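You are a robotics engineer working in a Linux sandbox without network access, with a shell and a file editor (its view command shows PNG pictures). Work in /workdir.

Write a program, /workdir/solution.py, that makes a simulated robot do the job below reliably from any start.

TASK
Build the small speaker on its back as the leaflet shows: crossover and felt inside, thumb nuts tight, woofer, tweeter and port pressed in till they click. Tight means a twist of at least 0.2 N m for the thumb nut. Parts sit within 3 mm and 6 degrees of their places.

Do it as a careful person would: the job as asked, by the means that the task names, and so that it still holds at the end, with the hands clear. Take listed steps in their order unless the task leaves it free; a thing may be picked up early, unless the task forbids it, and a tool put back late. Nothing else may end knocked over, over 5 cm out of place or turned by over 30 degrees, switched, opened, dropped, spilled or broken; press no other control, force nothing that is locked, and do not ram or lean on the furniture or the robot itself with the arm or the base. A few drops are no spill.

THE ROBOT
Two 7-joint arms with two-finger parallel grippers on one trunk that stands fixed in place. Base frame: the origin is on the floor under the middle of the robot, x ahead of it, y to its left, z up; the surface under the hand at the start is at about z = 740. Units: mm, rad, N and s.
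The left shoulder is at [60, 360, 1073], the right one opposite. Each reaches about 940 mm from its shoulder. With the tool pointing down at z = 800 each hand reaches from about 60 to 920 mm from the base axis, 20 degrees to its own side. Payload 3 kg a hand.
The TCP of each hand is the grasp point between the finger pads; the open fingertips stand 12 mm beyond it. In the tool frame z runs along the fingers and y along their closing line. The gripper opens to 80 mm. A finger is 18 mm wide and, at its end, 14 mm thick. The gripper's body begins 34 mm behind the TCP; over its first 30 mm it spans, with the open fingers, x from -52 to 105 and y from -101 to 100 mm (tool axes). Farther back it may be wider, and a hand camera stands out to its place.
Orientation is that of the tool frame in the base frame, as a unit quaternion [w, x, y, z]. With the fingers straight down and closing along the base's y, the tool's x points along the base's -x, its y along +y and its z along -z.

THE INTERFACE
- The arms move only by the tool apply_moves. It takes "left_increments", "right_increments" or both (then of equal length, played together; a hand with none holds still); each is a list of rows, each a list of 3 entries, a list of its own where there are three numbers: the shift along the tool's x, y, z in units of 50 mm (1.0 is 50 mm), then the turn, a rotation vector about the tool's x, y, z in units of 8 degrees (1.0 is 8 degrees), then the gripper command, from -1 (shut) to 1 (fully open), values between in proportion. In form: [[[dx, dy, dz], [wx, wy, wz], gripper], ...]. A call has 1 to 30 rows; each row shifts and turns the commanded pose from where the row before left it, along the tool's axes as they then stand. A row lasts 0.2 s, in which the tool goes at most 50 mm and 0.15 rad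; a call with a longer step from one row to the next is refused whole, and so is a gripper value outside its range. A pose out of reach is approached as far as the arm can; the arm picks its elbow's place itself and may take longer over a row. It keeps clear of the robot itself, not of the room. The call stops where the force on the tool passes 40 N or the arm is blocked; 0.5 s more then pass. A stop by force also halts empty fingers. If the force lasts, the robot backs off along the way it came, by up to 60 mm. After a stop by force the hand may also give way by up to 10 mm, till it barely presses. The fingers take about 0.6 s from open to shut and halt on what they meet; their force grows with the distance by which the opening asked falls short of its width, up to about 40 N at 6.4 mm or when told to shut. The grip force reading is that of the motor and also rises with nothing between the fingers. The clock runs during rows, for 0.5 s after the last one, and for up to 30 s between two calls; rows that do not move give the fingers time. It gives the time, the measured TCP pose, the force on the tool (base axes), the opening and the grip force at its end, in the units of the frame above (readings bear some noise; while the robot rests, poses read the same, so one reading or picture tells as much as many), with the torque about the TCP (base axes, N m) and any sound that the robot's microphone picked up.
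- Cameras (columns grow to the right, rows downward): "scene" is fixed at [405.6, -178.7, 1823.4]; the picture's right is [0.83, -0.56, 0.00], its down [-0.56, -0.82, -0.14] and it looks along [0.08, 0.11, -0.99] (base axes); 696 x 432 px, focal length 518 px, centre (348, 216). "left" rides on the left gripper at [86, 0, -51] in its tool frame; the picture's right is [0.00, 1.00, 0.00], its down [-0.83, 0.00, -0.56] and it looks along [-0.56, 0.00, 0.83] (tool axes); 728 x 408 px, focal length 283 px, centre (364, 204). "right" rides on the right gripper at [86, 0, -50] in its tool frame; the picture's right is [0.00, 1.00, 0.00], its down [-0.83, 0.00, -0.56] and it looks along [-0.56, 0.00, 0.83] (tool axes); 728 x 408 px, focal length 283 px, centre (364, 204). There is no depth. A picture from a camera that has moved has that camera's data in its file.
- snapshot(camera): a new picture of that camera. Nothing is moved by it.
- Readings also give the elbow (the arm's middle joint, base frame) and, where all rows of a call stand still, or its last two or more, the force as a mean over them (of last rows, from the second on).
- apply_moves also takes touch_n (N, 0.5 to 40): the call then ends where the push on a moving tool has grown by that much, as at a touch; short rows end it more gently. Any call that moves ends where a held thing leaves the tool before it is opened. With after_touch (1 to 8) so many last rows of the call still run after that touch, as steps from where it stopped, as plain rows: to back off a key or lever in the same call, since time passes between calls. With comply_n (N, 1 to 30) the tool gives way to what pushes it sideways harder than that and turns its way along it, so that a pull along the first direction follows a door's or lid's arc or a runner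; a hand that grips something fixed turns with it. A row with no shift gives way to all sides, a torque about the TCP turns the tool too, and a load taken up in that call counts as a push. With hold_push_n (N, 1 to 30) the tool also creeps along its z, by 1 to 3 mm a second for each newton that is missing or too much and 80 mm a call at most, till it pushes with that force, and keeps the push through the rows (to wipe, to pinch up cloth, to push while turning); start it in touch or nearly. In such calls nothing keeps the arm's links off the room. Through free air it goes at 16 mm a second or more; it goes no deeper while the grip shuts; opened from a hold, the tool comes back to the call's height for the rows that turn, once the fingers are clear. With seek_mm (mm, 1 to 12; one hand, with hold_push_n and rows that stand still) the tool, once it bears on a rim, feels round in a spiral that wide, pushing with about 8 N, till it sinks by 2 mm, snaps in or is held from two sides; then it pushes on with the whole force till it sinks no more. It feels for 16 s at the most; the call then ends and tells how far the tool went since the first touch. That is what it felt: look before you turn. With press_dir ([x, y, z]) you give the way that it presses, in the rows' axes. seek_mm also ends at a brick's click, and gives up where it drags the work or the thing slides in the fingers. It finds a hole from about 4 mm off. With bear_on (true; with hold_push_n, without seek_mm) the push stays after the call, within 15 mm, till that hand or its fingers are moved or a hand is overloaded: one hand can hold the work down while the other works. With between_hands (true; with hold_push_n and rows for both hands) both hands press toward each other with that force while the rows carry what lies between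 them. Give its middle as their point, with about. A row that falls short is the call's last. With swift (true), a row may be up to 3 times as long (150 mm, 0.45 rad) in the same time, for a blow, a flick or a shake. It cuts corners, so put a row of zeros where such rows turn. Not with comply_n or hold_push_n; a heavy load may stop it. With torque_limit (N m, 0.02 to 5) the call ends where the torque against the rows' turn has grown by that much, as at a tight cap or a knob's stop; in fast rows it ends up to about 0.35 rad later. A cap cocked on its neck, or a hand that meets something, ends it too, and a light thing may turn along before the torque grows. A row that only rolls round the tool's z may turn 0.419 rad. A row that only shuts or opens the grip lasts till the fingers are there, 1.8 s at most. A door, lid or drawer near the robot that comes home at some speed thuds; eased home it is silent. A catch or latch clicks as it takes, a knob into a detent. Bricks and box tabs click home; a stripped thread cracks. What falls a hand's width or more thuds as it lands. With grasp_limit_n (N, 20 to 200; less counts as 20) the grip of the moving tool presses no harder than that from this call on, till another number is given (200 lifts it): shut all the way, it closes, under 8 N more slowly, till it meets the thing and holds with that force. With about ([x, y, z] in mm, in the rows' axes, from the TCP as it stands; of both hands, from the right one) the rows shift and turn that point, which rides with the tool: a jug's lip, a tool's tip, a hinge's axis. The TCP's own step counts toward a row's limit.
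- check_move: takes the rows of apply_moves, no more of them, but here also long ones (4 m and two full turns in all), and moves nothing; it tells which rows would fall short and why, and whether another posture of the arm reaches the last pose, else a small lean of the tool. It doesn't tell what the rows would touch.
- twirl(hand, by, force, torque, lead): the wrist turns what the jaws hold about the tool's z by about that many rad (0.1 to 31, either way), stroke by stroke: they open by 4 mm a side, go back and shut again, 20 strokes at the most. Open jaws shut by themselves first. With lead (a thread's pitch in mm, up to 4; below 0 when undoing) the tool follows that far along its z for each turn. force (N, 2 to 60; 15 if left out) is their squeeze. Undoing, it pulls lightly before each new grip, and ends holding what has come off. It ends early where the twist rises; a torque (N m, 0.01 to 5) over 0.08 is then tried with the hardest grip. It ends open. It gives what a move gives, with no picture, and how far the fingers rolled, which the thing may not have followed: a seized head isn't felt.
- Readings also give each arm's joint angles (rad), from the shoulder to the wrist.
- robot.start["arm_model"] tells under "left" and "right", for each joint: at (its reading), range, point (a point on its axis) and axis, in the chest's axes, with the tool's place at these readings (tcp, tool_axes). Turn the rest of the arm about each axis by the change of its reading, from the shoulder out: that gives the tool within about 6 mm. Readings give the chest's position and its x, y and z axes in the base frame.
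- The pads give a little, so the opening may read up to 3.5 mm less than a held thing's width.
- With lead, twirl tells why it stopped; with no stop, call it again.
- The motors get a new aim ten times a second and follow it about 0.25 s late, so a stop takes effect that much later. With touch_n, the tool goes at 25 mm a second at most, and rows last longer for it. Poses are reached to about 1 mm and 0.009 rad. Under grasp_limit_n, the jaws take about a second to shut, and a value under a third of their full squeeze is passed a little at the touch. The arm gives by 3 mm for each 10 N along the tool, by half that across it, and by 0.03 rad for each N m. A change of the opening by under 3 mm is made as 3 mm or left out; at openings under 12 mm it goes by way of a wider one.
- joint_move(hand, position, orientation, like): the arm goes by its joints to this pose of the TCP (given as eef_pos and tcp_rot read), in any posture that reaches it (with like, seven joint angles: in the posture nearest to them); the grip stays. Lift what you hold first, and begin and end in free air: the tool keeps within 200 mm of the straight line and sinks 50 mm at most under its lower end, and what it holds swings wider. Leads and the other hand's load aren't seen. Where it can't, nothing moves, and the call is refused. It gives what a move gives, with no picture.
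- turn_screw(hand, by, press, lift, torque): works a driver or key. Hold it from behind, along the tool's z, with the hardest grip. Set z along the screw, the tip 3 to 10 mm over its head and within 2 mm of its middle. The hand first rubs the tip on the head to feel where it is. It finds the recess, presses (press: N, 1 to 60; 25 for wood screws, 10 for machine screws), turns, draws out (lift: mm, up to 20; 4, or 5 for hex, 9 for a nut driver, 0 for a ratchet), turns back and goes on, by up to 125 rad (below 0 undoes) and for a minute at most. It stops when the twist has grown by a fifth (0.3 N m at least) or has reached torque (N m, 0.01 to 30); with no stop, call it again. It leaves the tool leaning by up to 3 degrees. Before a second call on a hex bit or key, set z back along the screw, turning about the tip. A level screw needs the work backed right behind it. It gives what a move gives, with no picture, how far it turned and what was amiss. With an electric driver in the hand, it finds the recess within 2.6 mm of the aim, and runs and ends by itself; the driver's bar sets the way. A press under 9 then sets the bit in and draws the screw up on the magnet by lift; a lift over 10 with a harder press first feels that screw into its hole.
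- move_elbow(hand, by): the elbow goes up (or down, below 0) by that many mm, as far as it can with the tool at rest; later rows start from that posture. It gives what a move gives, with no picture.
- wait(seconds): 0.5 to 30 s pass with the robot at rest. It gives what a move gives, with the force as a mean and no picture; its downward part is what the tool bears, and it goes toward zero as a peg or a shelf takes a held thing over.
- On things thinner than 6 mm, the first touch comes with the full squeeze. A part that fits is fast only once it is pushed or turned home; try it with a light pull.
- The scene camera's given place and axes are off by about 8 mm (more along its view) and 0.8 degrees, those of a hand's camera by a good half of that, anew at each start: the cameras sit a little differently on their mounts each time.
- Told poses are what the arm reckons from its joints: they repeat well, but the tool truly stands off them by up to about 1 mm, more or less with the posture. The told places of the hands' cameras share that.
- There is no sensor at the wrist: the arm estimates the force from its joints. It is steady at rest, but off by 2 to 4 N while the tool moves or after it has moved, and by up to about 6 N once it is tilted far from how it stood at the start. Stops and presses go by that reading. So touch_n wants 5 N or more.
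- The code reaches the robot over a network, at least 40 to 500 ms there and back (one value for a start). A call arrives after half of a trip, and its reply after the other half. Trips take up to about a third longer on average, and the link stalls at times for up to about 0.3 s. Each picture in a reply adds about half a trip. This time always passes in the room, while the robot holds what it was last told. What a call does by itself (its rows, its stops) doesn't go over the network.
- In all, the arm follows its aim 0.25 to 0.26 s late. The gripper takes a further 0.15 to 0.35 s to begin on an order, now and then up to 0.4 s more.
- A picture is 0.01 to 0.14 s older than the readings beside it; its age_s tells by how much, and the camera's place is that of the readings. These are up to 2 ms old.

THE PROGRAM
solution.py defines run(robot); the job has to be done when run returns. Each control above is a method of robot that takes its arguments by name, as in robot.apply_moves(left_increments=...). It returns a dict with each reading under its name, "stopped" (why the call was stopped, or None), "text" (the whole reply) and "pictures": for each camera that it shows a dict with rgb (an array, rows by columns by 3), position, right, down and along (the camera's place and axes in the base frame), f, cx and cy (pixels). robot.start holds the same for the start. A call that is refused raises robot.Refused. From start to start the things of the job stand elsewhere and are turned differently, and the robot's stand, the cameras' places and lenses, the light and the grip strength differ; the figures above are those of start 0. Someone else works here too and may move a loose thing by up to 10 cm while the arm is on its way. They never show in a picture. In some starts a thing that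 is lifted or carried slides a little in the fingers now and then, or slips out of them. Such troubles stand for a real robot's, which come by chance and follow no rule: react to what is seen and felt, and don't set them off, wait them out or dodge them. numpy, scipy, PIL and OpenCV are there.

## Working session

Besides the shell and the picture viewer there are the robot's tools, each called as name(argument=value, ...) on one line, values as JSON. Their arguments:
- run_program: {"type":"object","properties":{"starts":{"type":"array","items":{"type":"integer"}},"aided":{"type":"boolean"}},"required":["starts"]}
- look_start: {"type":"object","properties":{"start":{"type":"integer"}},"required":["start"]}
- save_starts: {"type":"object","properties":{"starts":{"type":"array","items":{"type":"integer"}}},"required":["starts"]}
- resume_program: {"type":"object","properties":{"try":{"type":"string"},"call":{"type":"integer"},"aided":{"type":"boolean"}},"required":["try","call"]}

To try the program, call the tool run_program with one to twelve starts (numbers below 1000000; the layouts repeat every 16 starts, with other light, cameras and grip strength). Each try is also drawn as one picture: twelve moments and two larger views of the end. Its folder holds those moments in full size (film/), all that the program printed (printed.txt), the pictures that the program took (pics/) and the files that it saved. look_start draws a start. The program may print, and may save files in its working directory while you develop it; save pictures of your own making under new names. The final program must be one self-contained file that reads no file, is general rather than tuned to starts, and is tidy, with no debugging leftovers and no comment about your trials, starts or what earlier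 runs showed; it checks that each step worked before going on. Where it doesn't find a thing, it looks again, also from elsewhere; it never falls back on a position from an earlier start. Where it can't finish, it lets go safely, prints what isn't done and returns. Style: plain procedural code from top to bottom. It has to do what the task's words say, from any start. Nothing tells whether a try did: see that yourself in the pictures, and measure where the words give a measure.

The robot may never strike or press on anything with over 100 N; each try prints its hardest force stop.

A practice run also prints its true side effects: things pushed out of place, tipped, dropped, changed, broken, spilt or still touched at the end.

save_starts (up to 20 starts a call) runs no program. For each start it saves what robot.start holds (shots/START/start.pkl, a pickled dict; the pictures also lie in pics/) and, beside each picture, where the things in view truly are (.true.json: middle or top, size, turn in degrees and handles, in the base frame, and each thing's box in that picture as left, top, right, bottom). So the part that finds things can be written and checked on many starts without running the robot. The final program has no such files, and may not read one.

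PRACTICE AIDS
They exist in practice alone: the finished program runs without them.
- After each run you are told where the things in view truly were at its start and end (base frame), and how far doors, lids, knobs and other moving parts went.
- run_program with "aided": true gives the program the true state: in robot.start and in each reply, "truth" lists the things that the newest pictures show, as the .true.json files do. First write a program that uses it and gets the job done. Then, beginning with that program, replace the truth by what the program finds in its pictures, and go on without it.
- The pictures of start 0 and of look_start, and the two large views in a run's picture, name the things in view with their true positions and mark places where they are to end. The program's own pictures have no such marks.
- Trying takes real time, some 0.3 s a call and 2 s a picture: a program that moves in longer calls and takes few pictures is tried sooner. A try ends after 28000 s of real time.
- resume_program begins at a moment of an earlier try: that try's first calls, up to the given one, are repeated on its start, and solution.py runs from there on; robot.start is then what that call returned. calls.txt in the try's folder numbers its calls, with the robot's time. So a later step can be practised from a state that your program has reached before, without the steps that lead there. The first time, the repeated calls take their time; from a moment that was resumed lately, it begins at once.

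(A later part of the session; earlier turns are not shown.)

```bash
cd /workdir && cat a_base.py b_see.py
```

```text
"""Builds the small speaker: crossover, felt, baffle, four thumb nuts, port, woofer and tweeter.

A hand's pose is [x, y, z, yaw, lean along x, lean along y], with the fingers down at no lean.
A thing's pose is [x, y, z of its foot, yaw]. Units are mm and degrees.
"""
import cv2
import numpy as np
from scipy.optimize import least_squares
from scipy.spatial.transform import Rotation as Rot
import pickle  #dev
np.set_printoptions(precision=1, suppress=True, linewidth=200)  #dev

TABLE = 740.0
DOWN = np.diag([-1.0, 1.0, -1.0])
SHOULDER = {'left': np.array([60.0, 360, 1073]), 'right': np.array([60.0, -360, 1073])}
PARK = {'left': [430, 380, 1050], 'right': [440, -320, 1040]}
CAM_AT = {'left': np.array([86.1, 0.1, -49.8]), 'right': np.array([86.1, -0.2, -50.8])}
CAM_AXES = Rot.from_euler('zy', [90, -34.12], degrees=True).as_matrix()

STATE = {}    # the robot, its last reply and the part in hand
AT = {}       # each hand's commanded pose
GAP = {}      # each hand's commanded opening
MOUNT = {}    # how each hand camera sits on its mount
TONE = {}     # each hand camera's black level and colour of the table
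THINGS = []   # what stands on the table: {'name', 'x'}
FITTED = []   # names of the parts that are in the speaker
TURNED = {}   # how far the nut on each stud has been turned


# ---------------------------------------------------------------- shapes
# A shape is (x, y, half length in x, half length in y, corner radius); a solid adds its foot and top.

def disc(radius, x=0, y=0):
    return x, y, 0, 0, radius


BOX = (0, 0, 62, 98, 0)
STUDS = [(47, 83), (-47, -83), (-47, 83), (47, -83)]
SOLIDS = {
    'nut': [disc(12.3) + (0, 14)],
    'port': [disc(15.5) + (28, 36), disc(10) + (0, 28)],
    'tweeter': [disc(21) + (16, 24), disc(14) + (0, 16)],
    'woofer': [disc(29) + (30, 38), disc(19.5) + (0, 30)],
    'crossover': [(0, 0, 35, 22, 0, 0, 1.6), disc(12) + (1.6, 28), (0, 17, 12, 3, 0, 1.6, 7), (0, -17, 12, 3, 0, 1.6, 7)],
    'felt': [(0, 0, 25, 30, 3, 0, 26)],
    'baffle': [BOX + (0, 9)],
    'cabinet': [BOX + (0, 78), (0, 100, 25, 10, 0, 20, 55)] + [disc(5, *s) + (78, 100) for s in STUDS],
    'rest': [(0, -21, 50, 61, 0, 0, 22)],
    'rack': [(0, 0, 95, 125, 0, 0, 22), (0, 33, 60, 62, 18, 22, 75), (0, 33, 0, 62, 22, 75, 119)],
    'leaflet': [(0, 123 + z * 0.113, 210, 123 - z * 0.464, 0, z - 3, z) for z in range(3, 265, 3)],
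}

# What hides a thing's own edges, where that is not its whole bulk.
WALLS = {
    'baffle': [],
    'cabinet': [(x, 0, 4, 98, 0, 0, 78) for x in (58, -58)] + [(0, y, 62, 4, 0, 0, 78) for y in (94, -94)]
    + [(x, y, 6, 6, 0, 0, 78) for x, y in STUDS],
}

# Edges that show in a picture: shape, height, and the side of the shape on which they show.
ALL, NEAR, FAR = 0, 1, -1
HOLES = {'woofer': disc(24.4, 0, -44), 'port': disc(11.6, 0, 12.2), 'tweeter': disc(16.5, 0, 58)}
EDGES = {
    'nut': [(disc(12.3), 14, ALL), (disc(12.3), 1, NEAR), (disc(3.2), 14, ALL)],
    'port': [(disc(15.5), 36, ALL), (disc(15.5), 27.5, NEAR), (disc(9.7), 0, NEAR)],
    'tweeter': [(disc(21), 23.5, FAR), (disc(21), 16, NEAR), (disc(15), 0, NEAR)],
    'woofer': [(disc(28.6), 38, FAR), (disc(29), 29.5, NEAR), (disc(24.3), 38, ALL), (disc(19.6), 37, ALL)],
    'crossover': [((0, 0, 35, 22, 0), 1.6, FAR), ((0, 0, 35, 22, 0), 0.5, NEAR), (disc(12.3), 27.4, ALL),
                  (disc(2.2, 27), 1, ALL), (disc(2.2, -27), 1, ALL)],
    'felt': [((0, 0, 27.2, 32.2, 0), 24.6, FAR), ((0, 0, 27.2, 32.2, 0), 1.2, NEAR)],
    'baffle': [(BOX, 9, FAR), (BOX, 0, NEAR)] + [(hole, z, side) for hole in HOLES.values() for z, side in ((9, NEAR), (0, FAR))],
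    'cabinet': [(BOX, 77.6, ALL), (BOX, 2.4, NEAR), ((0, 0, 54, 90, 0), 77.6, ALL),
                (disc(4.5, 27, 46), 16, NEAR), (disc(4.5, -27, 46), 16, NEAR)],
}

# Colours that tell a thing: tint, height, shape, band of distances from the shape's edge, weight.
LOOKS = {
    'nut': [('yellow', 14, disc(12), -7, 0, 0.7), ('yellow', 2, disc(10), -5, 0, 0.3), ('yellow', 10, disc(12), 5, 13, -1)],
    'port': [('red', 36, disc(15), -5, 0, 0.7), ('red', 10, disc(8), -9, 0, 0.3), ('red', 30, disc(15), 6, 16, -1)],
    'tweeter': [('grey', 22, disc(20), -8, 0, 1), ('grey', 20, disc(21), 6, 16, -1)],
    'woofer': [('yellow', 38, disc(28), -4, 0, 0.5), ('yellow', 33, disc(18), -10, 0, 0.6),
               ('yellow', 38, disc(22), -2, 1, -0.1), ('yellow', 34, disc(29), 6, 16, -1)],
    'crossover': [('green', 1, (0, 0, 35, 22, 0), -8, 0, 1.5), ('green', 1, (0, 0, 35, 22, 0), 3, 11, -1)],
    'felt': [('white', z, (0, 0, 28, 33, 0), *band) for z in (0, 26) for band in ((-12, 0, 0.7), (3, 13, -0.7))],
    'baffle': [('grey', 9, BOX, -14, 0, 1), ('grey', 9, BOX, 4, 16, -0.6),
               ('grey', 4, disc(18, 0, -44), -99, 0, -0.2), ('grey', 9, disc(25, 0, -44), 1, 9, 0.1),
               ('grey', 4, disc(11, 0, 58), -99, 0, -0.1), ('grey', 9, disc(17, 0, 58), 1, 9, 0.1)],
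    'cabinet': [('brown', z, BOX, *band) for z in (2, 78) for band in ((-12, 0, 0.8), (3, 15, -0.7))]
    + [('white', 16, disc(5, x, y), -9, 0, y / 400) for x in (27, -27) for y in (46, -46)],
    'rack': [('brown', 10, (0, 0, 95, 125, 0), -12, 0, 1.6), ('brown', 10, (0, 0, 95, 125, 0), 6, 20, -1.6)],
    'leaflet': [('white', 8, (0, 5, 206, 3, 0), -9, 0, 0.6), ('white', 0, (0, -12, 206, 8, 0), -9, 0, -0.6)]
    + [('white', z, (s * x, z * 0.577, 6, 6, 0), -9, 0, w) for z in (10, 60, 110) for s in (1, -1) for x, w in ((203, 0.1), (217, -0.1))],
}

# The turn after which a thing looks the same again; round things are not listed.
PERIOD = {'crossover': 180, 'felt': 180, 'baffle': 360, 'cabinet': 360}

# Grips: height of the TCP over the foot for fitting, height of the gripped waist, opening, width held.
GRIPS = {'crossover': (30, 22, 45, 23.4), 'felt': (28, 15, 76, 55.0), 'baffle': (6, 6, 78, 60.6), 'nut': (14.5, 10, 45, 23.3),
         'port': (42, 32, 50, 29.1), 'woofer': (44, 34, 78, 56.4), 'tweeter': (30, 20, 62, 40.5)}

# Where each part's foot ends, in the cabinet's frame.
SEATS = {'crossover': (0, 46, 16), 'felt': (0, -44, 12), 'baffle': (0, 0, 78),
         'port': (0, 12.2, 59), 'woofer': (0, -44, 57), 'tweeter': (0, 58, 71)}


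def turn(vector):
    return Rot.from_rotvec(np.radians(vector)).as_matrix()


def wrap(angle, period=360):
    return (angle + period / 2) % period - period / 2


def ramp(value, zero, one):
    return np.clip((value - zero) / (one - zero), 0, 1)


def place(x, points):
    return np.asarray(points, float) @ turn([0, 0, x[3]]).T + x[:3]


def apart(a, b):
    return np.linalg.norm(a[..., :2] - b[..., :2], axis=-1)


def grid(x0, x1, y0, y1, z, step):
    return np.stack(np.meshgrid(np.arange(x0, x1, step), np.arange(y0, y1, step), [z], indexing='ij'), -1)[:, :, 0]


def contour(shape, z, step=3.0):
    """Points on the sides of a rectangle or a circle, and their outward normals."""
    x, y, hx, hy, r = shape
    if hx:
        points, normals = [], []
        for n, out, along in (((1, 0), hx, hy), ((-1, 0), hx, hy), ((0, 1), hy, hx), ((0, -1), hy, hx)):
            t = np.linspace(1.5 - along, along - 1.5, int(np.clip(2 * along / step, 2, 24)))
            points.append(np.multiply(n, out + r) + np.outer(t, (-n[1], n[0])))
            normals.append([n] * len(t))
        points, normals = np.vstack(points), np.vstack(normals)
    else:
        a = np.linspace(0, 2 * np.pi, int(np.clip(9 * r / step, 12, 48)), endpoint=False)
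        normals = np.c_[np.cos(a), np.sin(a)]
        points = normals * r
    return np.c_[points + [x, y], np.full(len(points), z)], np.c_[normals, np.zeros(len(points))]


def rim(shape, z):
    """The corners of a polygon round a shape."""
    x, y, hx, hy, r = shape
    a = np.radians(np.arange(7.5, 360, 15))
    return np.c_[x + np.sign(np.cos(a)) * hx + r * np.cos(a), y + np.sign(np.sin(a)) * hy + r * np.sin(a), np.full(24, z)]


def corners(name, x):
    return place(x, np.vstack([rim(s[:5], z) for s in SOLIDS[name] for z in s[5:]]))


def outside(shape, points):
    """Level distance of points from a shape's edge, negative within it."""
    x, y, hx, hy, r = shape
    a, b = abs(points[..., 0] - x) - hx, abs(points[..., 1] - y) - hy
    return np.hypot(np.maximum(a, 0), np.maximum(b, 0)) + np.minimum(np.maximum(a, b), 0) - r


# ---------------------------------------------------------------- moving

def other(hand):
    return 'left' if hand == 'right' else 'right'


def pose(position, yaw=0.0):
    return np.r_[position, yaw, 0, 0].astype(float)


def at_height(q, z):
    return np.r_[q[:2], z, q[3:]]


def axes(q):
    return turn(q[..., [5, 4, 3]] * [1, -1, 0]) @ turn(q[..., 3:4] * [0, 0, 1]) @ DOWN


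def reading(hand, what):
    return STATE['reply'][f'{hand}_{what}']


def measured(hand):
    tool = Rot.from_quat(np.roll(reading(hand, 'tcp_rot'), -1)).as_matrix()
    level = max(np.hypot(*tool[:2, 2]), 1e-9)
    lean = tool[:2, 2] / level * np.degrees(np.arctan2(level, -tool[2, 2]))
    upright = turn([lean[1], -lean[0], 0]).T @ tool @ DOWN
    near = AT[hand][3] if hand in AT else 0
    yaw = near + wrap(np.degrees(np.arctan2(upright[1, 0], upright[0, 0])) - near)
    return np.r_[reading(hand, 'eef_pos'), yaw, lean]


def play(hand, rows, **options):
    """Runs rows of (shift, turn) in mm and degrees; returns why they stopped, or None."""
    rows = [[[float(v) / 50 for v in shift], [float(v) / 8 for v in spin], GAP[hand] / 40 - 1] for shift, spin in rows]
    for i in range(0, len(rows), 30):
        STATE['reply'] = STATE['robot'].apply_moves(**{hand + '_increments': rows[i:i + 30]}, **options)
        trace(hand, len(rows), options)  #dev
        if STATE['reply']['stopped']:
            break
    return STATE['reply']['stopped']


def arrive(hand, q, stopped):
    """Notes where the hand is after a move to q; returns why it didn't get there, or None."""
    off = np.linalg.norm(measured(hand)[:3] - q[:3]) > 4
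    AT[hand] = measured(hand) if stopped or off else np.array(q, float)
    return stopped or ('out of reach' if off and 'out of reach' in STATE['reply']['text'] else None)


def go(hand, *path, step=40.0, **options):
    """Moves straight through the given poses; returns why it stopped, or None."""
    rows, a = [], AT[hand]
    for b in path:
        d = b - a
        n = max(1, int(np.ceil(max(np.linalg.norm(d[:3]) / step, (abs(d[3]) + np.hypot(d[4], d[5])) / 8))))
        for i in range(n):
            here, there = axes(a + d * i / n), axes(a + d * (i + 1) / n)
            rows.append((here.T @ d[:3] / n, np.degrees(Rot.from_matrix(here.T @ there).as_rotvec())))
        a = b
    return arrive(hand, a, play(hand, rows, **options))


def need(condition, trouble):
    if not condition:
        raise RuntimeError(trouble)


def move(hand, *path, **options):
    """A move that has to get through."""
    stopped = go(hand, *path, **options)
    need(not stopped, f'a move of the {hand} hand ended early: {stopped}')


def wrist(q):
    return q[..., :3] - 207 * axes(q)[..., 2]


def bearing(hand, point):
    return np.degrees(np.arctan2(point[..., 1] - SHOULDER[hand][1], point[..., 0] - SHOULDER[hand][0]))


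def travel(hand, *path):
    """Moves through free air, then brings the elbow back over the arm: it wanders aside, toward the wall."""
    move(hand, *path)
    q, joints = AT[hand], np.array(reading(hand, 'joint angles'))
    ahead = np.radians(bearing(hand, wrist(q)))
    if abs(joints[0] - ahead) > 0.2:
        joints[[0, 2]] = ahead, 0
        try:
            STATE['reply'] = STATE['robot'].joint_move(hand=hand, position=q[:3].tolist(), like=joints.tolist(),
                                                       orientation=np.roll(Rot.from_matrix(axes(q)).as_quat(), 1).tolist())
            trace(hand, 0, 'joint')  #dev
            need(not arrive(hand, q, STATE['reply']['stopped']), f'the {hand} elbow met something')
        except STATE['robot'].Refused as reason:
            print(f'The {hand} elbow stays as it is: {reason}')


def roll(hand, yaw, rate, **options):
    n = max(1, int(np.ceil(abs(yaw - AT[hand][3]) / rate)))
    rows = [((0, 0, 0), (0, 0, (AT[hand][3] - yaw) / n))] * n
    return arrive(hand, np.r_[AT[hand][:3], yaw, AT[hand][4:]], play(hand, rows, **options))


def stay(hand, rows=1, **options):
    return play(hand, [((0, 0, 0), (0, 0, 0))] * rows, **options)


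def grip(hand, gap):
    GAP[hand] = gap
    arrive(hand, AT[hand], stay(hand))
    return reading(hand, 'grip_width')


def lower(hand, z, touch=9):
    """Goes down gently as far as z or a touch; returns the height reached."""
    go(hand, at_height(AT[hand], z), step=5, touch_n=touch)
    return measured(hand)[2]


def rise(hand):
    """Goes straight up to where the hand and its load pass over everything but the leaflets."""
    z = 900 + 1.5 * np.hypot(*AT[hand][4:])
    if AT[hand][2] < z:
        move(hand, at_height(AT[hand], z), step=20)


def park(hand):
    rise(hand)
    if np.linalg.norm(AT[hand] - pose(PARK[hand])) > 20:
        travel(hand, at_height(AT[hand], max(AT[hand][2], 1000)), pose(PARK[hand]))


# ---------------------------------------------------------------- cameras

def project(view, points):
    q = (points - view['p']) @ view['R']
    return q[..., :2] / np.maximum(q[..., 2:], 1.0) * view['f'] + view['c']


def sample(image, uv):
    flat = np.asarray(uv, np.float32).reshape(-1, 2)
    rows = np.zeros((-(-len(flat) // 1024) * 1024, 2), np.float32)
    rows[:len(flat)] = flat
    out = cv2.remap(image, rows.reshape(-1, 1024, 2), None, cv2.INTER_LINEAR, borderMode=cv2.BORDER_REPLICATE)
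    return out.reshape((-1,) + image.shape[2:])[:len(flat)].reshape(uv.shape[:-1] + image.shape[2:])


def smooth(picture):
    return cv2.GaussianBlur(picture['rgb'].astype(np.float32), (0, 0), 0.8)


def edge_normals(view, points, tangents):
    uv = project(view, points)
    along = project(view, points + 0.1 * tangents) - uv
    along /= np.linalg.norm(along, axis=-1, keepdims=True) + 1e-9
    return uv, along, along[..., ::-1] * [-1, 1]


def nearest_edges(view, points, tangents, span):
    """The strongest edge within span pixels across each model point: its place, normal and weight."""
    uv, along, across = edge_normals(view, points, tangents)
    s = np.arange(-span - 1, span + 1.01, 0.25)
    line = uv[:, None] + across[:, None] * s[:, None]
    profile = sum(sample(view['image'], line + k * along[:, None]) for k in (-1, 0, 1)) / 3
    slope = np.linalg.norm(profile[:, 6:] - profile[:, :-6], axis=2)
    i = slope[:, 1:-1].argmax(1) + 1
    a, b, c = (slope[np.arange(len(uv)), i + k] for k in (-1, 0, 1))
    offset = s[i + 3] + np.clip((a - c) / np.minimum(a - 2 * b + c, -1e-6), -1, 1) / 8
    peak = (b >= a) & (b >= c) & (b > 5)
    return uv + across * offset[:, None], across, peak * np.minimum(b / 20, 1)


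def mounted(hand, mount, picture):
    """A hand camera in its tool's frame."""
    tilt = turn(mount[3:])
    return dict(p=tilt @ (CAM_AT[hand] + mount[:3]), R=tilt @ CAM_AXES, f=picture['f'],
                c=np.array([picture['cx'], picture['cy']]) - 0.5)


def calibrate(hand, pictures):
    """Finds how the camera sits on its mount from the edges of the wide open fingertips."""
    image = np.mean([smooth(p) for p in pictures], 0)
    sides = [((8.13, 2, 10.4), (8.13, 8.5, 10.4), 6), ((8.13, 9.45, 10.4), (8.13, 9.56, -5.35), 9),
             ((8.13, 7.95, -5.35), (-8.13, 7.9, -5.35), 8), ((-8.13, 8, -5.35), (-8.13, 2, -5.35), 6)]
    points = np.vstack([a + np.outer(np.linspace(0.15, 0.85, n), np.subtract(b, a)) for a, b, n in sides]) + [0.6, 40, -0.5]
    tangents = np.vstack([[np.subtract(b, a) / 10] * n for a, b, n in sides])
    points, tangents = np.vstack([points, points * [1, -1, 1]]), np.vstack([tangents, tangents * [-1, 1, -1]])
    view = mounted(hand, np.zeros(6), pictures[0])
    light = np.log(cv2.GaussianBlur(image.mean(2), (0, 0), 1) + 10)
    slope = np.dstack([cv2.Sobel(light, -1, 1, 0), cv2.Sobel(light, -1, 0, 1)])
    steps = np.arange(-15, 15.1, 0.75)
    shifts = np.stack(np.meshgrid(steps, steps, steps), -1).reshape(-1, 1, 3)
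    contrast = (sample(slope, project(view, points - shifts)) * edge_normals(view, points, tangents)[2]).sum(2)
    mount = np.r_[shifts[np.clip(contrast, -1, 1).mean(1).argmin(), 0], 0, 0, 0]
    for span in (3, 2, 1.5):
        uv, across, weight = nearest_edges(dict(mounted(hand, mount, pictures[0]), image=image), points, tangents, span)
        mount = least_squares(
            lambda m: np.r_[((project(mounted(hand, m, pictures[0]), points) - uv) * across).sum(1) * weight, m[3:] * 1.5],
            mount, loss='cauchy', f_scale=0.5).x
    MOUNT[hand] = mount


def hide(view, points):
    """Marks the part of the picture that these points enclose as not to be used."""
    points = points[(points - view['p']) @ view['R'][:, 2] > 5]
    if len(points):
        cv2.fillConvexPoly(view['open'], cv2.convexHull(project(view, points).round().astype(np.int32)), 0)


def as_view(hand, picture, gap):
    """A picture with its camera's true place, the tool's pose, and the fingers masked out."""
    told = Rot.from_matrix(np.array([picture['right'], picture['down'], picture['along']]).T).as_matrix()
    tool = told @ CAM_AXES.T
    tcp = np.array(picture['position']) - tool @ CAM_AT[hand]
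    view = dict(mounted(hand, MOUNT[hand], picture), image=smooth(picture), tcp=tcp, tool=tool)
    view['open'] = np.pad(np.ones(np.subtract(view['image'].shape[:2], 8), np.float32), 4)
    for side in (1, -1):
        for section in (((-1, 12), (16, 12), (16, -7), (-1, -7)), ((6, -5), (18, -5), (30, -28), (17, -28))):
            hide(view, np.array([[x, side * (gap / 2 + y), z] for x in (-12, 12) for y, z in section]))
    view.update(p=tcp + tool @ view['p'], R=tool @ view['R'])
    return view


def log_colours(image, black):
    return np.log(np.maximum(image - black, 0) + 8).astype(np.float32)


def learn_tone(hand, views):
    black = 0.85 * np.percentile([v['image'][::2, ::2] for v in views], 0.2, axis=(0, 1, 2))
    top = grid(350, 800, -430, 150, TABLE, 10)
    seen = np.vstack([sample(v['image'], project(v, top))[sample(v['open'], project(v, top)) > 0.99] for v in views])
    seen = log_colours(seen, black)
    TONE[hand] = black, np.median(seen - seen[:, 1:2], 0) + np.median(seen[:, 1])


def add_tints(hand, view):
    """Adds a map for each tint, judged against the colour of the table."""
    colour = log_colours(view['image'], TONE[hand][0]) - TONE[hand][1]
    r, b, light = colour[..., 0] - colour[..., 1], colour[..., 2] - colour[..., 1], colour.mean(2)
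    view.update(yellow=ramp(-b - np.maximum(r, 0), 0.2, 0.35) * ramp(r, -0.3, -0.15),
                red=ramp(r, 0.45, 0.65),
                green=ramp(-r - b, 0.15, 0.4) * ramp(-r, 0.3, 0.5),
                grey=ramp(b - r, 0.25, 0.4) * ramp(light, 0.15, -0.1) * ramp(r, -0.6, -0.45),
                white=ramp(b - r, 0.13, 0.23) * ramp(light, -0.4, -0.1) * ramp(b - r, 0.55, 0.45),
                brown=ramp(r + 0.55 * b, 0.05, 0.13) * ramp(r, 0.65, 0.45))
    return view


def snap(hand):
    reply = STATE['robot'].snapshot(camera=hand)
    keep(hand, reply)  #dev
    return reply['pictures'][hand]


def look(hand):
    return add_tints(hand, as_view(hand, snap(hand), reading(hand, 'grip_width')))


# ---------------------------------------------------------------- finding things

def evidence(views, tint, points):
    """How much of a tint the views show at these points."""
    total = sum(sample(np.dstack([v[tint] * v['open'], v['open']]), project(v, points)) for v in views)
    return total[..., 0] / (total[..., 1] + 0.05)


def search(name, views, area, foot, yaws, step=2.0):
    """The pose in the area (x0, x1, y0, y1) at which the colours match the thing best, and a score near 1 for a match."""
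    size = max(np.hypot(abs(s[0]) + s[2], abs(s[1]) + s[3]) + s[4] + far for _, _, s, _, far, _ in LOOKS[name])
    n = int(size / step) + 1
    border = n * step
    field = grid(area[0] - border, area[1] + border, area[2] - border, area[3] + border, foot, step)
    patch = grid(-border, border + 0.1, -border, border + 0.1, 0, step)
    maps = {(tint, z): evidence(views, tint, field + [0, 0, z]) for tint, z in {layer[:2] for layer in LOOKS[name]}}
    best = (None, -np.inf)
    for yaw in yaws:
        local, kernels = patch @ turn([0, 0, yaw]), dict.fromkeys(maps, 0)
        for tint, z, shape, near, far, weight in LOOKS[name]:
            d = outside(shape, local)
            band = ramp(d, near - step / 2, near + step / 2) * ramp(d, far + step / 2, far - step / 2)
            kernels[tint, z] = kernels[tint, z] + weight * band / band.sum()
        score = sum(cv2.matchTemplate(maps[k], kernels[k].astype(np.float32), cv2.TM_CCORR) for k in maps)
        if score.max() > best[1]:
            i, j = np.unravel_index(score.argmax(), score.shape)
            best = np.r_[field[i + n, j + n], yaw], score.max()
    return best


def around(x, within):
    return x[0] - within, x[0] + within + 0.1, x[1] - within, x[1] + within + 0.1


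def outline(name, x, view):
    """The points of a thing's edges that show in a view, in the thing's frame, and their tangents."""
    eye = (view['p'] - x[:3]) @ turn([0, 0, x[3]])
    found = []
    for shape, z, side in EDGES[name]:
        points, normals = contour(shape, z)
        ray = (eye - points) / np.linalg.norm(eye - points, axis=1, keepdims=True)
        shows = (side * (ray * normals).sum(1) >= 0) & (sample(view['open'], project(view, place(x, points))) > 0.99)
        sight = points[:, None] + ray[:, None] * np.arange(2, 110, 2.0)[:, None]
        for s in WALLS.get(name, SOLIDS[name]):
            shows &= ~((outside(s[:5], sight) < -0.8) & (sight[..., 2] > s[5] + 0.8) & (sight[..., 2] < s[6] - 0.8)).any(1)
        found.append(np.c_[points, np.cross([0, 0, 1], normals)][shows])
    return np.hsplit(np.vstack(found), 2)


def fit(name, view, guess, spans=(5, 3, 2)):
    """Refines x, y and yaw of a thing on its edges; returns the pose and the share of its edges that match."""
    x = np.array(guess, float)
    for span in spans:
        points, tangents = outline(name, x, view)
        if len(points) < 12:
            return x, 0.0
        uv, across, weight = nearest_edges(view, place(x, points), tangents @ turn([0, 0, x[3]]).T, span)

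        def miss(v):
            return ((project(view, place(np.insert(v, 2, x[2]), points)) - uv) * across).sum(1)

        start, firmness = x[[0, 1, 3]], [0.02, 0.02, 0.02 if name in PERIOD else 50]
        x[[0, 1, 3]] = least_squares(lambda v: np.r_[miss(v) * weight, (v - start) * firmness], start, loss='cauchy', f_scale=span / 4).x
    return x, np.mean((abs(miss(x[[0, 1, 3]])) < 1.2) & (weight > 0.3))


def find(name, view, guess, within=24):
    """The pose of a thing that should be about at guess, or None."""
    yaws = guess[3] + np.arange(-30, 31, 3) if name in PERIOD else [guess[3]]
    x, score = search(name, [view], around(guess, within), guess[2], yaws)
    x, match = max(fit(name, view, x), fit(name, view, guess, (8, 5, 3, 2)), key=lambda result: result[1])
    note('find', name, x, 'from guess', x - guess, 'score %.2f match %.2f' % (score, match), 'err', off_truth(name, x))  #dev
    sure = score > 0.3 and match > 0.5 or score > 0.12 and match > 0.4 and apart(x, guess) < 3
    return x if sure and apart(x, guess) < within - 2 else None
```

```bash
cd /workdir && cat c_plan.py z_dev.py
```

```text
# ---------------------------------------------------------------- planning

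def named(*names):
    return [t for t in THINGS if t['name'] in names]


def without(thing, things):
    return [t for t in things if t is not thing]


def small_parts():
    return named('crossover', 'felt', 'nut', 'port', 'woofer', 'tweeter')


def big_things():
    return named('cabinet', 'baffle', 'rest', 'rack', 'leaflet')


def distance_field(things, centre, half):
    """Signed distances from the things, in 3 mm cells over a square of the table."""
    origin = np.r_[centre[:2] - half, TABLE]
    heights = np.full((int(half / 1.5) + 1,) * 2, -99, np.float32)
    tops = [place(t['x'], rim(s[:5], s[6])) - origin for t in things for s in SOLIDS[t['name']]]
    for top in sorted(tops, key=lambda points: points[0, 2]):
        cv2.fillPoly(heights, [(top[:, 1::-1] / 3 * 16).round().astype(np.int32)], top[0, 2], shift=4)
    layers = []
    for z in range(0, 291, 3):
        solid = (heights > z).astype(np.uint8)
        level = cv2.distanceTransform(1 - solid, cv2.DIST_L2, 3) - cv2.distanceTransform(solid, cv2.DIST_L2, 3)
        level = 3 * np.clip(level, -30, 30) + 1.5 * solid
        layers.append(np.where(solid, np.maximum(level, z - heights), np.minimum(level - 1, z - heights)))
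    return np.dstack(layers), origin


def hand_points(gap):
    """Points on the fingers and on the body of a hand, in the tool's frame."""
    fingers = [((0, s * (gap + thick) / 2, 9, thick / 2, 0), z) for s in (1, -1) for thick, z in ((15, 12), (17, 2), (21, -8), (26, -20))]
    palm = [((0, 0, half, 100, 0), z) for half, z in ((15, -34), (18, -44), (21, -58), (26, -80))]
    camera = [((-40, 0, 13, 17, 0), -45), ((-40, 0, 13, 17, 0), -70), ((66, 0, 37, 17, 0), -44), ((73, 0, 45, 17, 0), -64), ((73, 0, 45, 17, 0), -88)]
    wrist = [(disc(48), z) for z in (-105, -135, -170, -205)]
    return [np.vstack([contour(shape, z, step)[0] for shape, z in part]) for part, step in ((fingers, 6), (palm + camera + wrist, 12))]


def clearance(field, poses, gap):
    """How far the hand stays from the things at each pose, and its body from the table."""
    distances, origin = field
    fingers, body = (poses[:, None, :3] + points @ axes(poses).transpose(0, 2, 1) for points in hand_points(gap))
    cells = np.clip((np.hstack([fingers, body]) - origin) / 3 + 0.5, 0, np.subtract(distances.shape, 1)).astype(int)
    return np.minimum(distances[cells[..., 0], cells[..., 1], cells[..., 2]].min(1), 2 * (body[..., 2].min(1) - TABLE - 3))


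def stretch(hand, q):
    """The distance from the shoulder to the wrist, and how far the hand is rolled."""
    arm = ((q[..., :3] - SHOULDER[hand])[..., None] * axes(q)).sum(-2) - [0, 0, 207]
    rough = q[..., 3] - bearing(hand, q)
    return (np.hypot(arm[..., 2], np.hypot(arm[..., 0], arm[..., 1]) - 88),
            rough + wrap(np.degrees(np.arctan2(-arm[..., 1], -arm[..., 0])) - rough))


def strain(hand, q):
    """A cost for poses near the arm's limits, over 50 beyond them.
    The arm also has to stay off the parked hand, and the right one off the wall."""
    length, rolled = stretch(hand, q)
    if hand == 'left':
        beyond = np.maximum(-204 - rolled, rolled - 112)
    else:
        beyond = np.max([-112 - rolled, q[..., 3] - np.minimum(115, 250 + q[..., 1] / 2), -450 - wrist(q)[..., 1]], 0)
    arm = np.linspace((wrist(q) + SHOULDER[hand]) / 2, wrist(q), 4)
    beyond = np.max([beyond, length - 715, 210 - apart(arm, np.array(PARK[other(hand)])).min(0)], 0)
    return np.maximum(length - 698, 0) / 4 + abs(rolled) / 100 + (beyond > 0) * (50 + beyond)


def worth_of(room):
    return np.minimum(2 * room, 4 + 0.6 * np.minimum(room, 12))


def fitting_grasp(thing, things):
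    """The best upright grasp by the right hand from which the part can be fitted: worth, hand, pose, clearance."""
    name, x = thing['name'], thing['x']
    height, _, gap, _ = GRIPS[name]
    yaws = x[3] + 90 + np.arange(-720, 720, 90 if name == 'crossover' else 180) if name in PERIOD else np.arange(-120, 120, 5)
    poses = np.array([pose(x[:3] + [0, 0, height], yaw) for yaw in yaws])
    room = clearance(distance_field(without(thing, things), x, 150), poses, gap)
    worth = worth_of(room) - strain('right', poses)
    return worth.max(), 'right', poses[worth.argmax()], room[worth.argmax()]


def slanted_poses(thing, choices):
    """Grasps for choices of yaw, lean ahead, lean aside and shift off the middle, and a cost for each."""
    name, x = thing['name'], thing['x']
    yaw, lean, cant, shift = choices.T
    ahead = np.c_[np.cos(np.radians(yaw)), np.sin(np.radians(yaw))]
    poses = np.c_[x[:2] + ahead * shift[:, None], np.full(len(yaw), x[2] + GRIPS[name][1]), yaw,
                  ahead * lean[:, None] + ahead[:, ::-1] * [-1, 1] * cant[:, None]]
    tools = axes(poses)
    poses[:, :3] -= tools[:, :, 2] * (4 + abs(lean[:, None]) / 16)
    lowest = poses[:, 2] + (tools[:, 2] @ hand_points(GRIPS[name][2])[0].T).min(1)
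    lift = np.maximum(0, TABLE + 2.5 - lowest)
    poses[:, 2] += lift
    askew = abs(wrap(yaw - x[3], 90)) if name == 'felt' else 0
    return poses, abs(lean) / 10 + abs(cant) / 4 + abs(shift) / 12 + lift / 3 + askew / 6 + 50 * (askew > 20)


def any_grasp(thing, things):
    """The best grasp by either hand at any slant, to put a part somewhere handier: worth, hand, pose, clearance."""
    field = distance_field(without(thing, things), thing['x'], 240)
    shift = 22 * (thing['name'] == 'felt')
    low, high = np.array([-245, -60, -12, -shift]), np.array([120, 28, 12, shift])
    dice = np.random.default_rng(0)
    best = []
    for hand in SHOULDER:
        choices = dice.uniform(low, high, (4000, 4))
        choices[::2, 2:] = 0
        for spread in 0.06, 0.04, 0.02, 0.01, 0.005, 0.005:
            poses, cost = slanted_poses(thing, choices)
            cost += strain(hand, poses)
            likely = np.argsort(cost)[:max(60, (cost < 50).sum())][:1500]
            room = clearance(field, poses[likely], GRIPS[thing['name']][2])
            worth = worth_of(room) - cost[likely]
            leaders = choices[likely[np.argsort(-worth)[:15]]]
            choices = np.vstack([leaders, np.clip(np.repeat(leaders, 20, 0) + dice.normal(0, spread, (300, 4)) * [200, 150, 80, 100], low, high)])
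        best.append((worth.max(), hand, poses[likely[worth.argmax()]], room[worth.argmax()]))
    return max(best, key=lambda grasp: grasp[0])


def gap_to(thing, points):
    """Level distance of points from a thing."""
    local = (points[..., :3] - thing['x'][:3]) @ turn([0, 0, thing['x'][3]])
    return np.min([outside(s[:5], local) for s in SOLIDS[thing['name']][:2]], 0)


def free_spot(hand, grasp, x, gap, things):
    """Where to set down a part taken at x with this grasp: the hand's pose and the part's."""
    spots = grid(400, 720, -400, 170, TABLE, 15).reshape(-1, 3)
    space = np.min([gap_to(t, spots) - 40 * (t['name'] in ('cabinet', 'rack', 'leaflet')) for t in things], 0)
    fitting = np.c_[spots + [0, 0, 20], np.zeros((len(spots), 3))]
    base = np.minimum(space, 75) - apart(spots, x) / 25 - np.maximum(stretch('right', fitting)[0] - 670, 0)
    field = distance_field(things, np.array([560, -110]), 450)
    best = []
    for angle in range(-90, 91, 15):
        spin = turn([0, 0, angle])
        poses = np.c_[spots + spin @ (grasp[:3] - x[:3]), np.tile(np.r_[grasp[3] + angle, spin[:2, :2] @ grasp[4:]], (len(spots), 1))]
        cramped = np.maximum(380 + 2.5 * np.hypot(*grasp[4:]) - stretch(hand, poses)[0], 0) / 3
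        worth = base - 5 * strain(hand, poses) - cramped - abs(angle) / 30
        likely = np.argsort(-worth)[:100]
        worth = worth[likely] + 4 * np.minimum(clearance(field, poses[likely], gap), 14)
        i = likely[worth.argmax()]
        best.append((worth.max(), poses[i], np.r_[spots[i], x[3] + angle]))
    return max(best, key=lambda spot: spot[0])[1:]


def sweep(cabinet, goal):
    return [dict(name='cabinet', x=x) for x in np.linspace(cabinet['x'], goal, 5)]


def cabinet_goal():
    """Where the cabinet should stand, so that its studs are in reach and no part is stuck behind it,
    and the parts that are in the way of that."""
    cabinet = named('cabinet')[0]
    fixed = without(cabinet, big_things())
    stuck = [t for t in small_parts() if fitting_grasp(t, big_things())[0] < 4 and any_grasp(t, big_things())[3] < 5]
    options = []
    for back, aside in [(0, 0)] + [(back, aside) for back in range(25, 176, 25) for aside in (0, -30, 30)]:
        goal = cabinet['x'] + [-back, aside, 0, 0]
        way = sweep(cabinet, goal)
        studs = np.array([pose(place(goal, (*s, 100))) for s in STUDS])
        bumps = back and any(gap_to(t, place(w['x'], contour(BOX, 0)[0])).min() < 8 for t in fixed for w in way)
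        in_way = [t for t in small_parts() if back and min(gap_to(w, t['x']) for w in way) < min(65, gap_to(cabinet, t['x']) - 5)]
        cost = back / 40 + abs(aside) / 40 + 2 * len(in_way) + 3 * (back > 0) + max(0, stretch('right', studs)[0].max() - 690)
        options.append((cost + 500 * bumps + 30 * sum(any(t is s for s in stuck) for t in in_way), goal, in_way))
    best = (np.inf,)
    for cost, goal, in_way in sorted(options, key=lambda option: option[0])[:10]:
        if cost < best[0]:
            cost += sum(25 for t in stuck if any_grasp(t, fixed + [dict(name='cabinet', x=goal)])[3] < 5)
            best = min(best, (cost, goal, in_way), key=lambda option: option[0])
    return best[1:]




DEV = dict(true=[], keep=[], elbow=0, tries=4)
TNAME={'speaker cabinet':'cabinet','crossover board':'crossover','felt block':'felt','baffle board':'baffle','woofer':'woofer','tweeter':'tweeter','port tube':'port','thumb nut':'nut','leaflet':'leaflet'}
def note(*a): print('%6.1f' % STATE['reply']['clock'], *a, file=open('log.txt', 'a'))
def extra(): return [l for l in STATE['reply']['text'].split('\n') if not l.startswith(('left_', 'right_', 'chest', 'clock', 'truth', 'right joints', 'left joints'))]
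def trace(hand, n, options):
    r = STATE['reply']
    print('%6.1f' % r['clock'], hand, n, options, measured(hand), 'F', r[hand + '_force'], 'T', r[hand + '_wrist_torque'], 'w', r[hand + '_grip_width'], r[hand + '_finger_force'], 'elb', r[hand + '_elbow'], r[hand + '_joint angles'], r['stopped'], extra(), file=open('trace.txt', 'a'))
    DEV['elbow'] = min(DEV['elbow'], r['right_elbow'][1])
    if r['right_elbow'][1] < -400: note('   ELBOW', r['right_elbow'], measured('right'))
    watch(r)
    if any(w in l for l in extra() for w in ('heard', 'leant', 'left the', 'out of reach', 'blocked', 'stops so far')): note('   EXTRA', hand, extra())
def keep(hand, reply):
    watch(reply)
    for t in reply.get('truth') or []:
        if t['name'] in TNAME:
            n = TNAME[t['name']]; x = np.r_[t['centre'][:2], t['foot_top_z'][0], t['yaw']].astype(float)
            if n == 'cabinet': x[:3] = place(x, np.array([0, -6., 0]))
            DEV['true'] = [o for o in DEV['true'] if not (o[0] == n and (n != 'nut' or apart(o[1], x) < 20))] + [(n, x, t['tilt'])]
    DEV['keep'].append(dict(hand=hand, clock=STATE['reply']['clock'], at=AT[hand].copy(), gap=reading(hand, 'grip_width'), truth=reply.get('truth'), fitted=list(FITTED), things=[dict(t) for t in THINGS]))
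    note('   pic', len(DEV['keep']) - 1, hand, AT[hand])
    dump()
def off_truth(name, x):
    c = [o for o in DEV['true'] if o[0] == name]
    if not c: return ''
    o = min(c, key=lambda o: np.linalg.norm(o[1][:3] - x[:3])); d = x - o[1]; d[3] = wrap(d[3], PERIOD.get(name, 1e-3))
    return f'{d} tilt {o[2]}'
def report(): return ''
def dump():
    pickle.dump(dict(keep=DEV['keep'], mount=MOUNT, tone=TONE), open('keep.pkl', 'wb'))
def dev_steps(steps): return steps

def nut_truth():
    T = STATE['reply'].get('truth') or []; p = measured('right')
    n = [t for t in T if t['name'] == 'thumb nut' and apart(np.array(t['centre']), p) < 20]; b = [t for t in T if t['name'] == 'baffle board']
    if not n or not b: return ''
    return 'nut %s foot %s | baffle %s yaw %s | rel %s' % (np.array(n[0]['centre'][:2]) - p[:2], n[0]['foot_top_z'][0], b[0]['centre'][:2], b[0]['yaw'], wrap(n[0]['yaw'] - b[0]['yaw']))

def watch(r):
    last = DEV.setdefault('last', {}); held = STATE.get('held')
    seen = []
    for t in r.get('truth') or []:
        c = np.array(t['centre'], float); n = t['name']
        same = [k for k in last if k[0] == n and k not in seen]
        k = min(same, key=lambda k: np.linalg.norm(last[k][0] - c)) if same else None
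        if k is not None and np.linalg.norm(last[k][0] - c) > 12 and len(same) + sum(s[0] == n for s in seen) < {'thumb nut': 4, 'leaflet': 2, 'control knob': 9, 'short glass valve': 9, 'transformer module': 9, 'metal valve': 9, 'tall glass valve': 9}.get(n, 1): k = None
        if k is None: k = (n, sum(kk[0] == n for kk in last)); last[k] = (c, t['yaw'], t.get('tilt', 0))
        seen.append(k)
        near = [h for h in SHOULDER if np.linalg.norm(measured(h)[:3] - c) < 50]
        if held and TNAME.get(n) == held['thing']['name'] and near:
            q = measured(held['hand']); rel = np.r_[(c - q[:3]) @ axes(q), wrap(t['yaw'] - q[3]), t.get('tilt', 0)]
            if 'rel' in held and (np.linalg.norm(rel[:3] - held['rel'][:3]) > 1.9 or abs(wrap(rel[3] - held['rel'][3])) > 2 or abs(rel[4] - held['rel'][4]) > 2):
                note('   SLID', n, rel - held['rel'], 'tilt', rel[4], 'at', q); held['rel'] = rel
            held.setdefault('rel', rel)
        elif (np.linalg.norm(last[k][0] - c) > 6 or abs(t.get('tilt', 0) - last[k][2]) > 5) and not near:
            note('   MOVED', n, last[k][0], '->', c, 'yaw', last[k][1], t['yaw'], 'tilt', t.get('tilt'), 'hands', measured('left')[:3], measured('right')[:3])
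        last[k] = (c, t['yaw'], t.get('tilt', 0))
```

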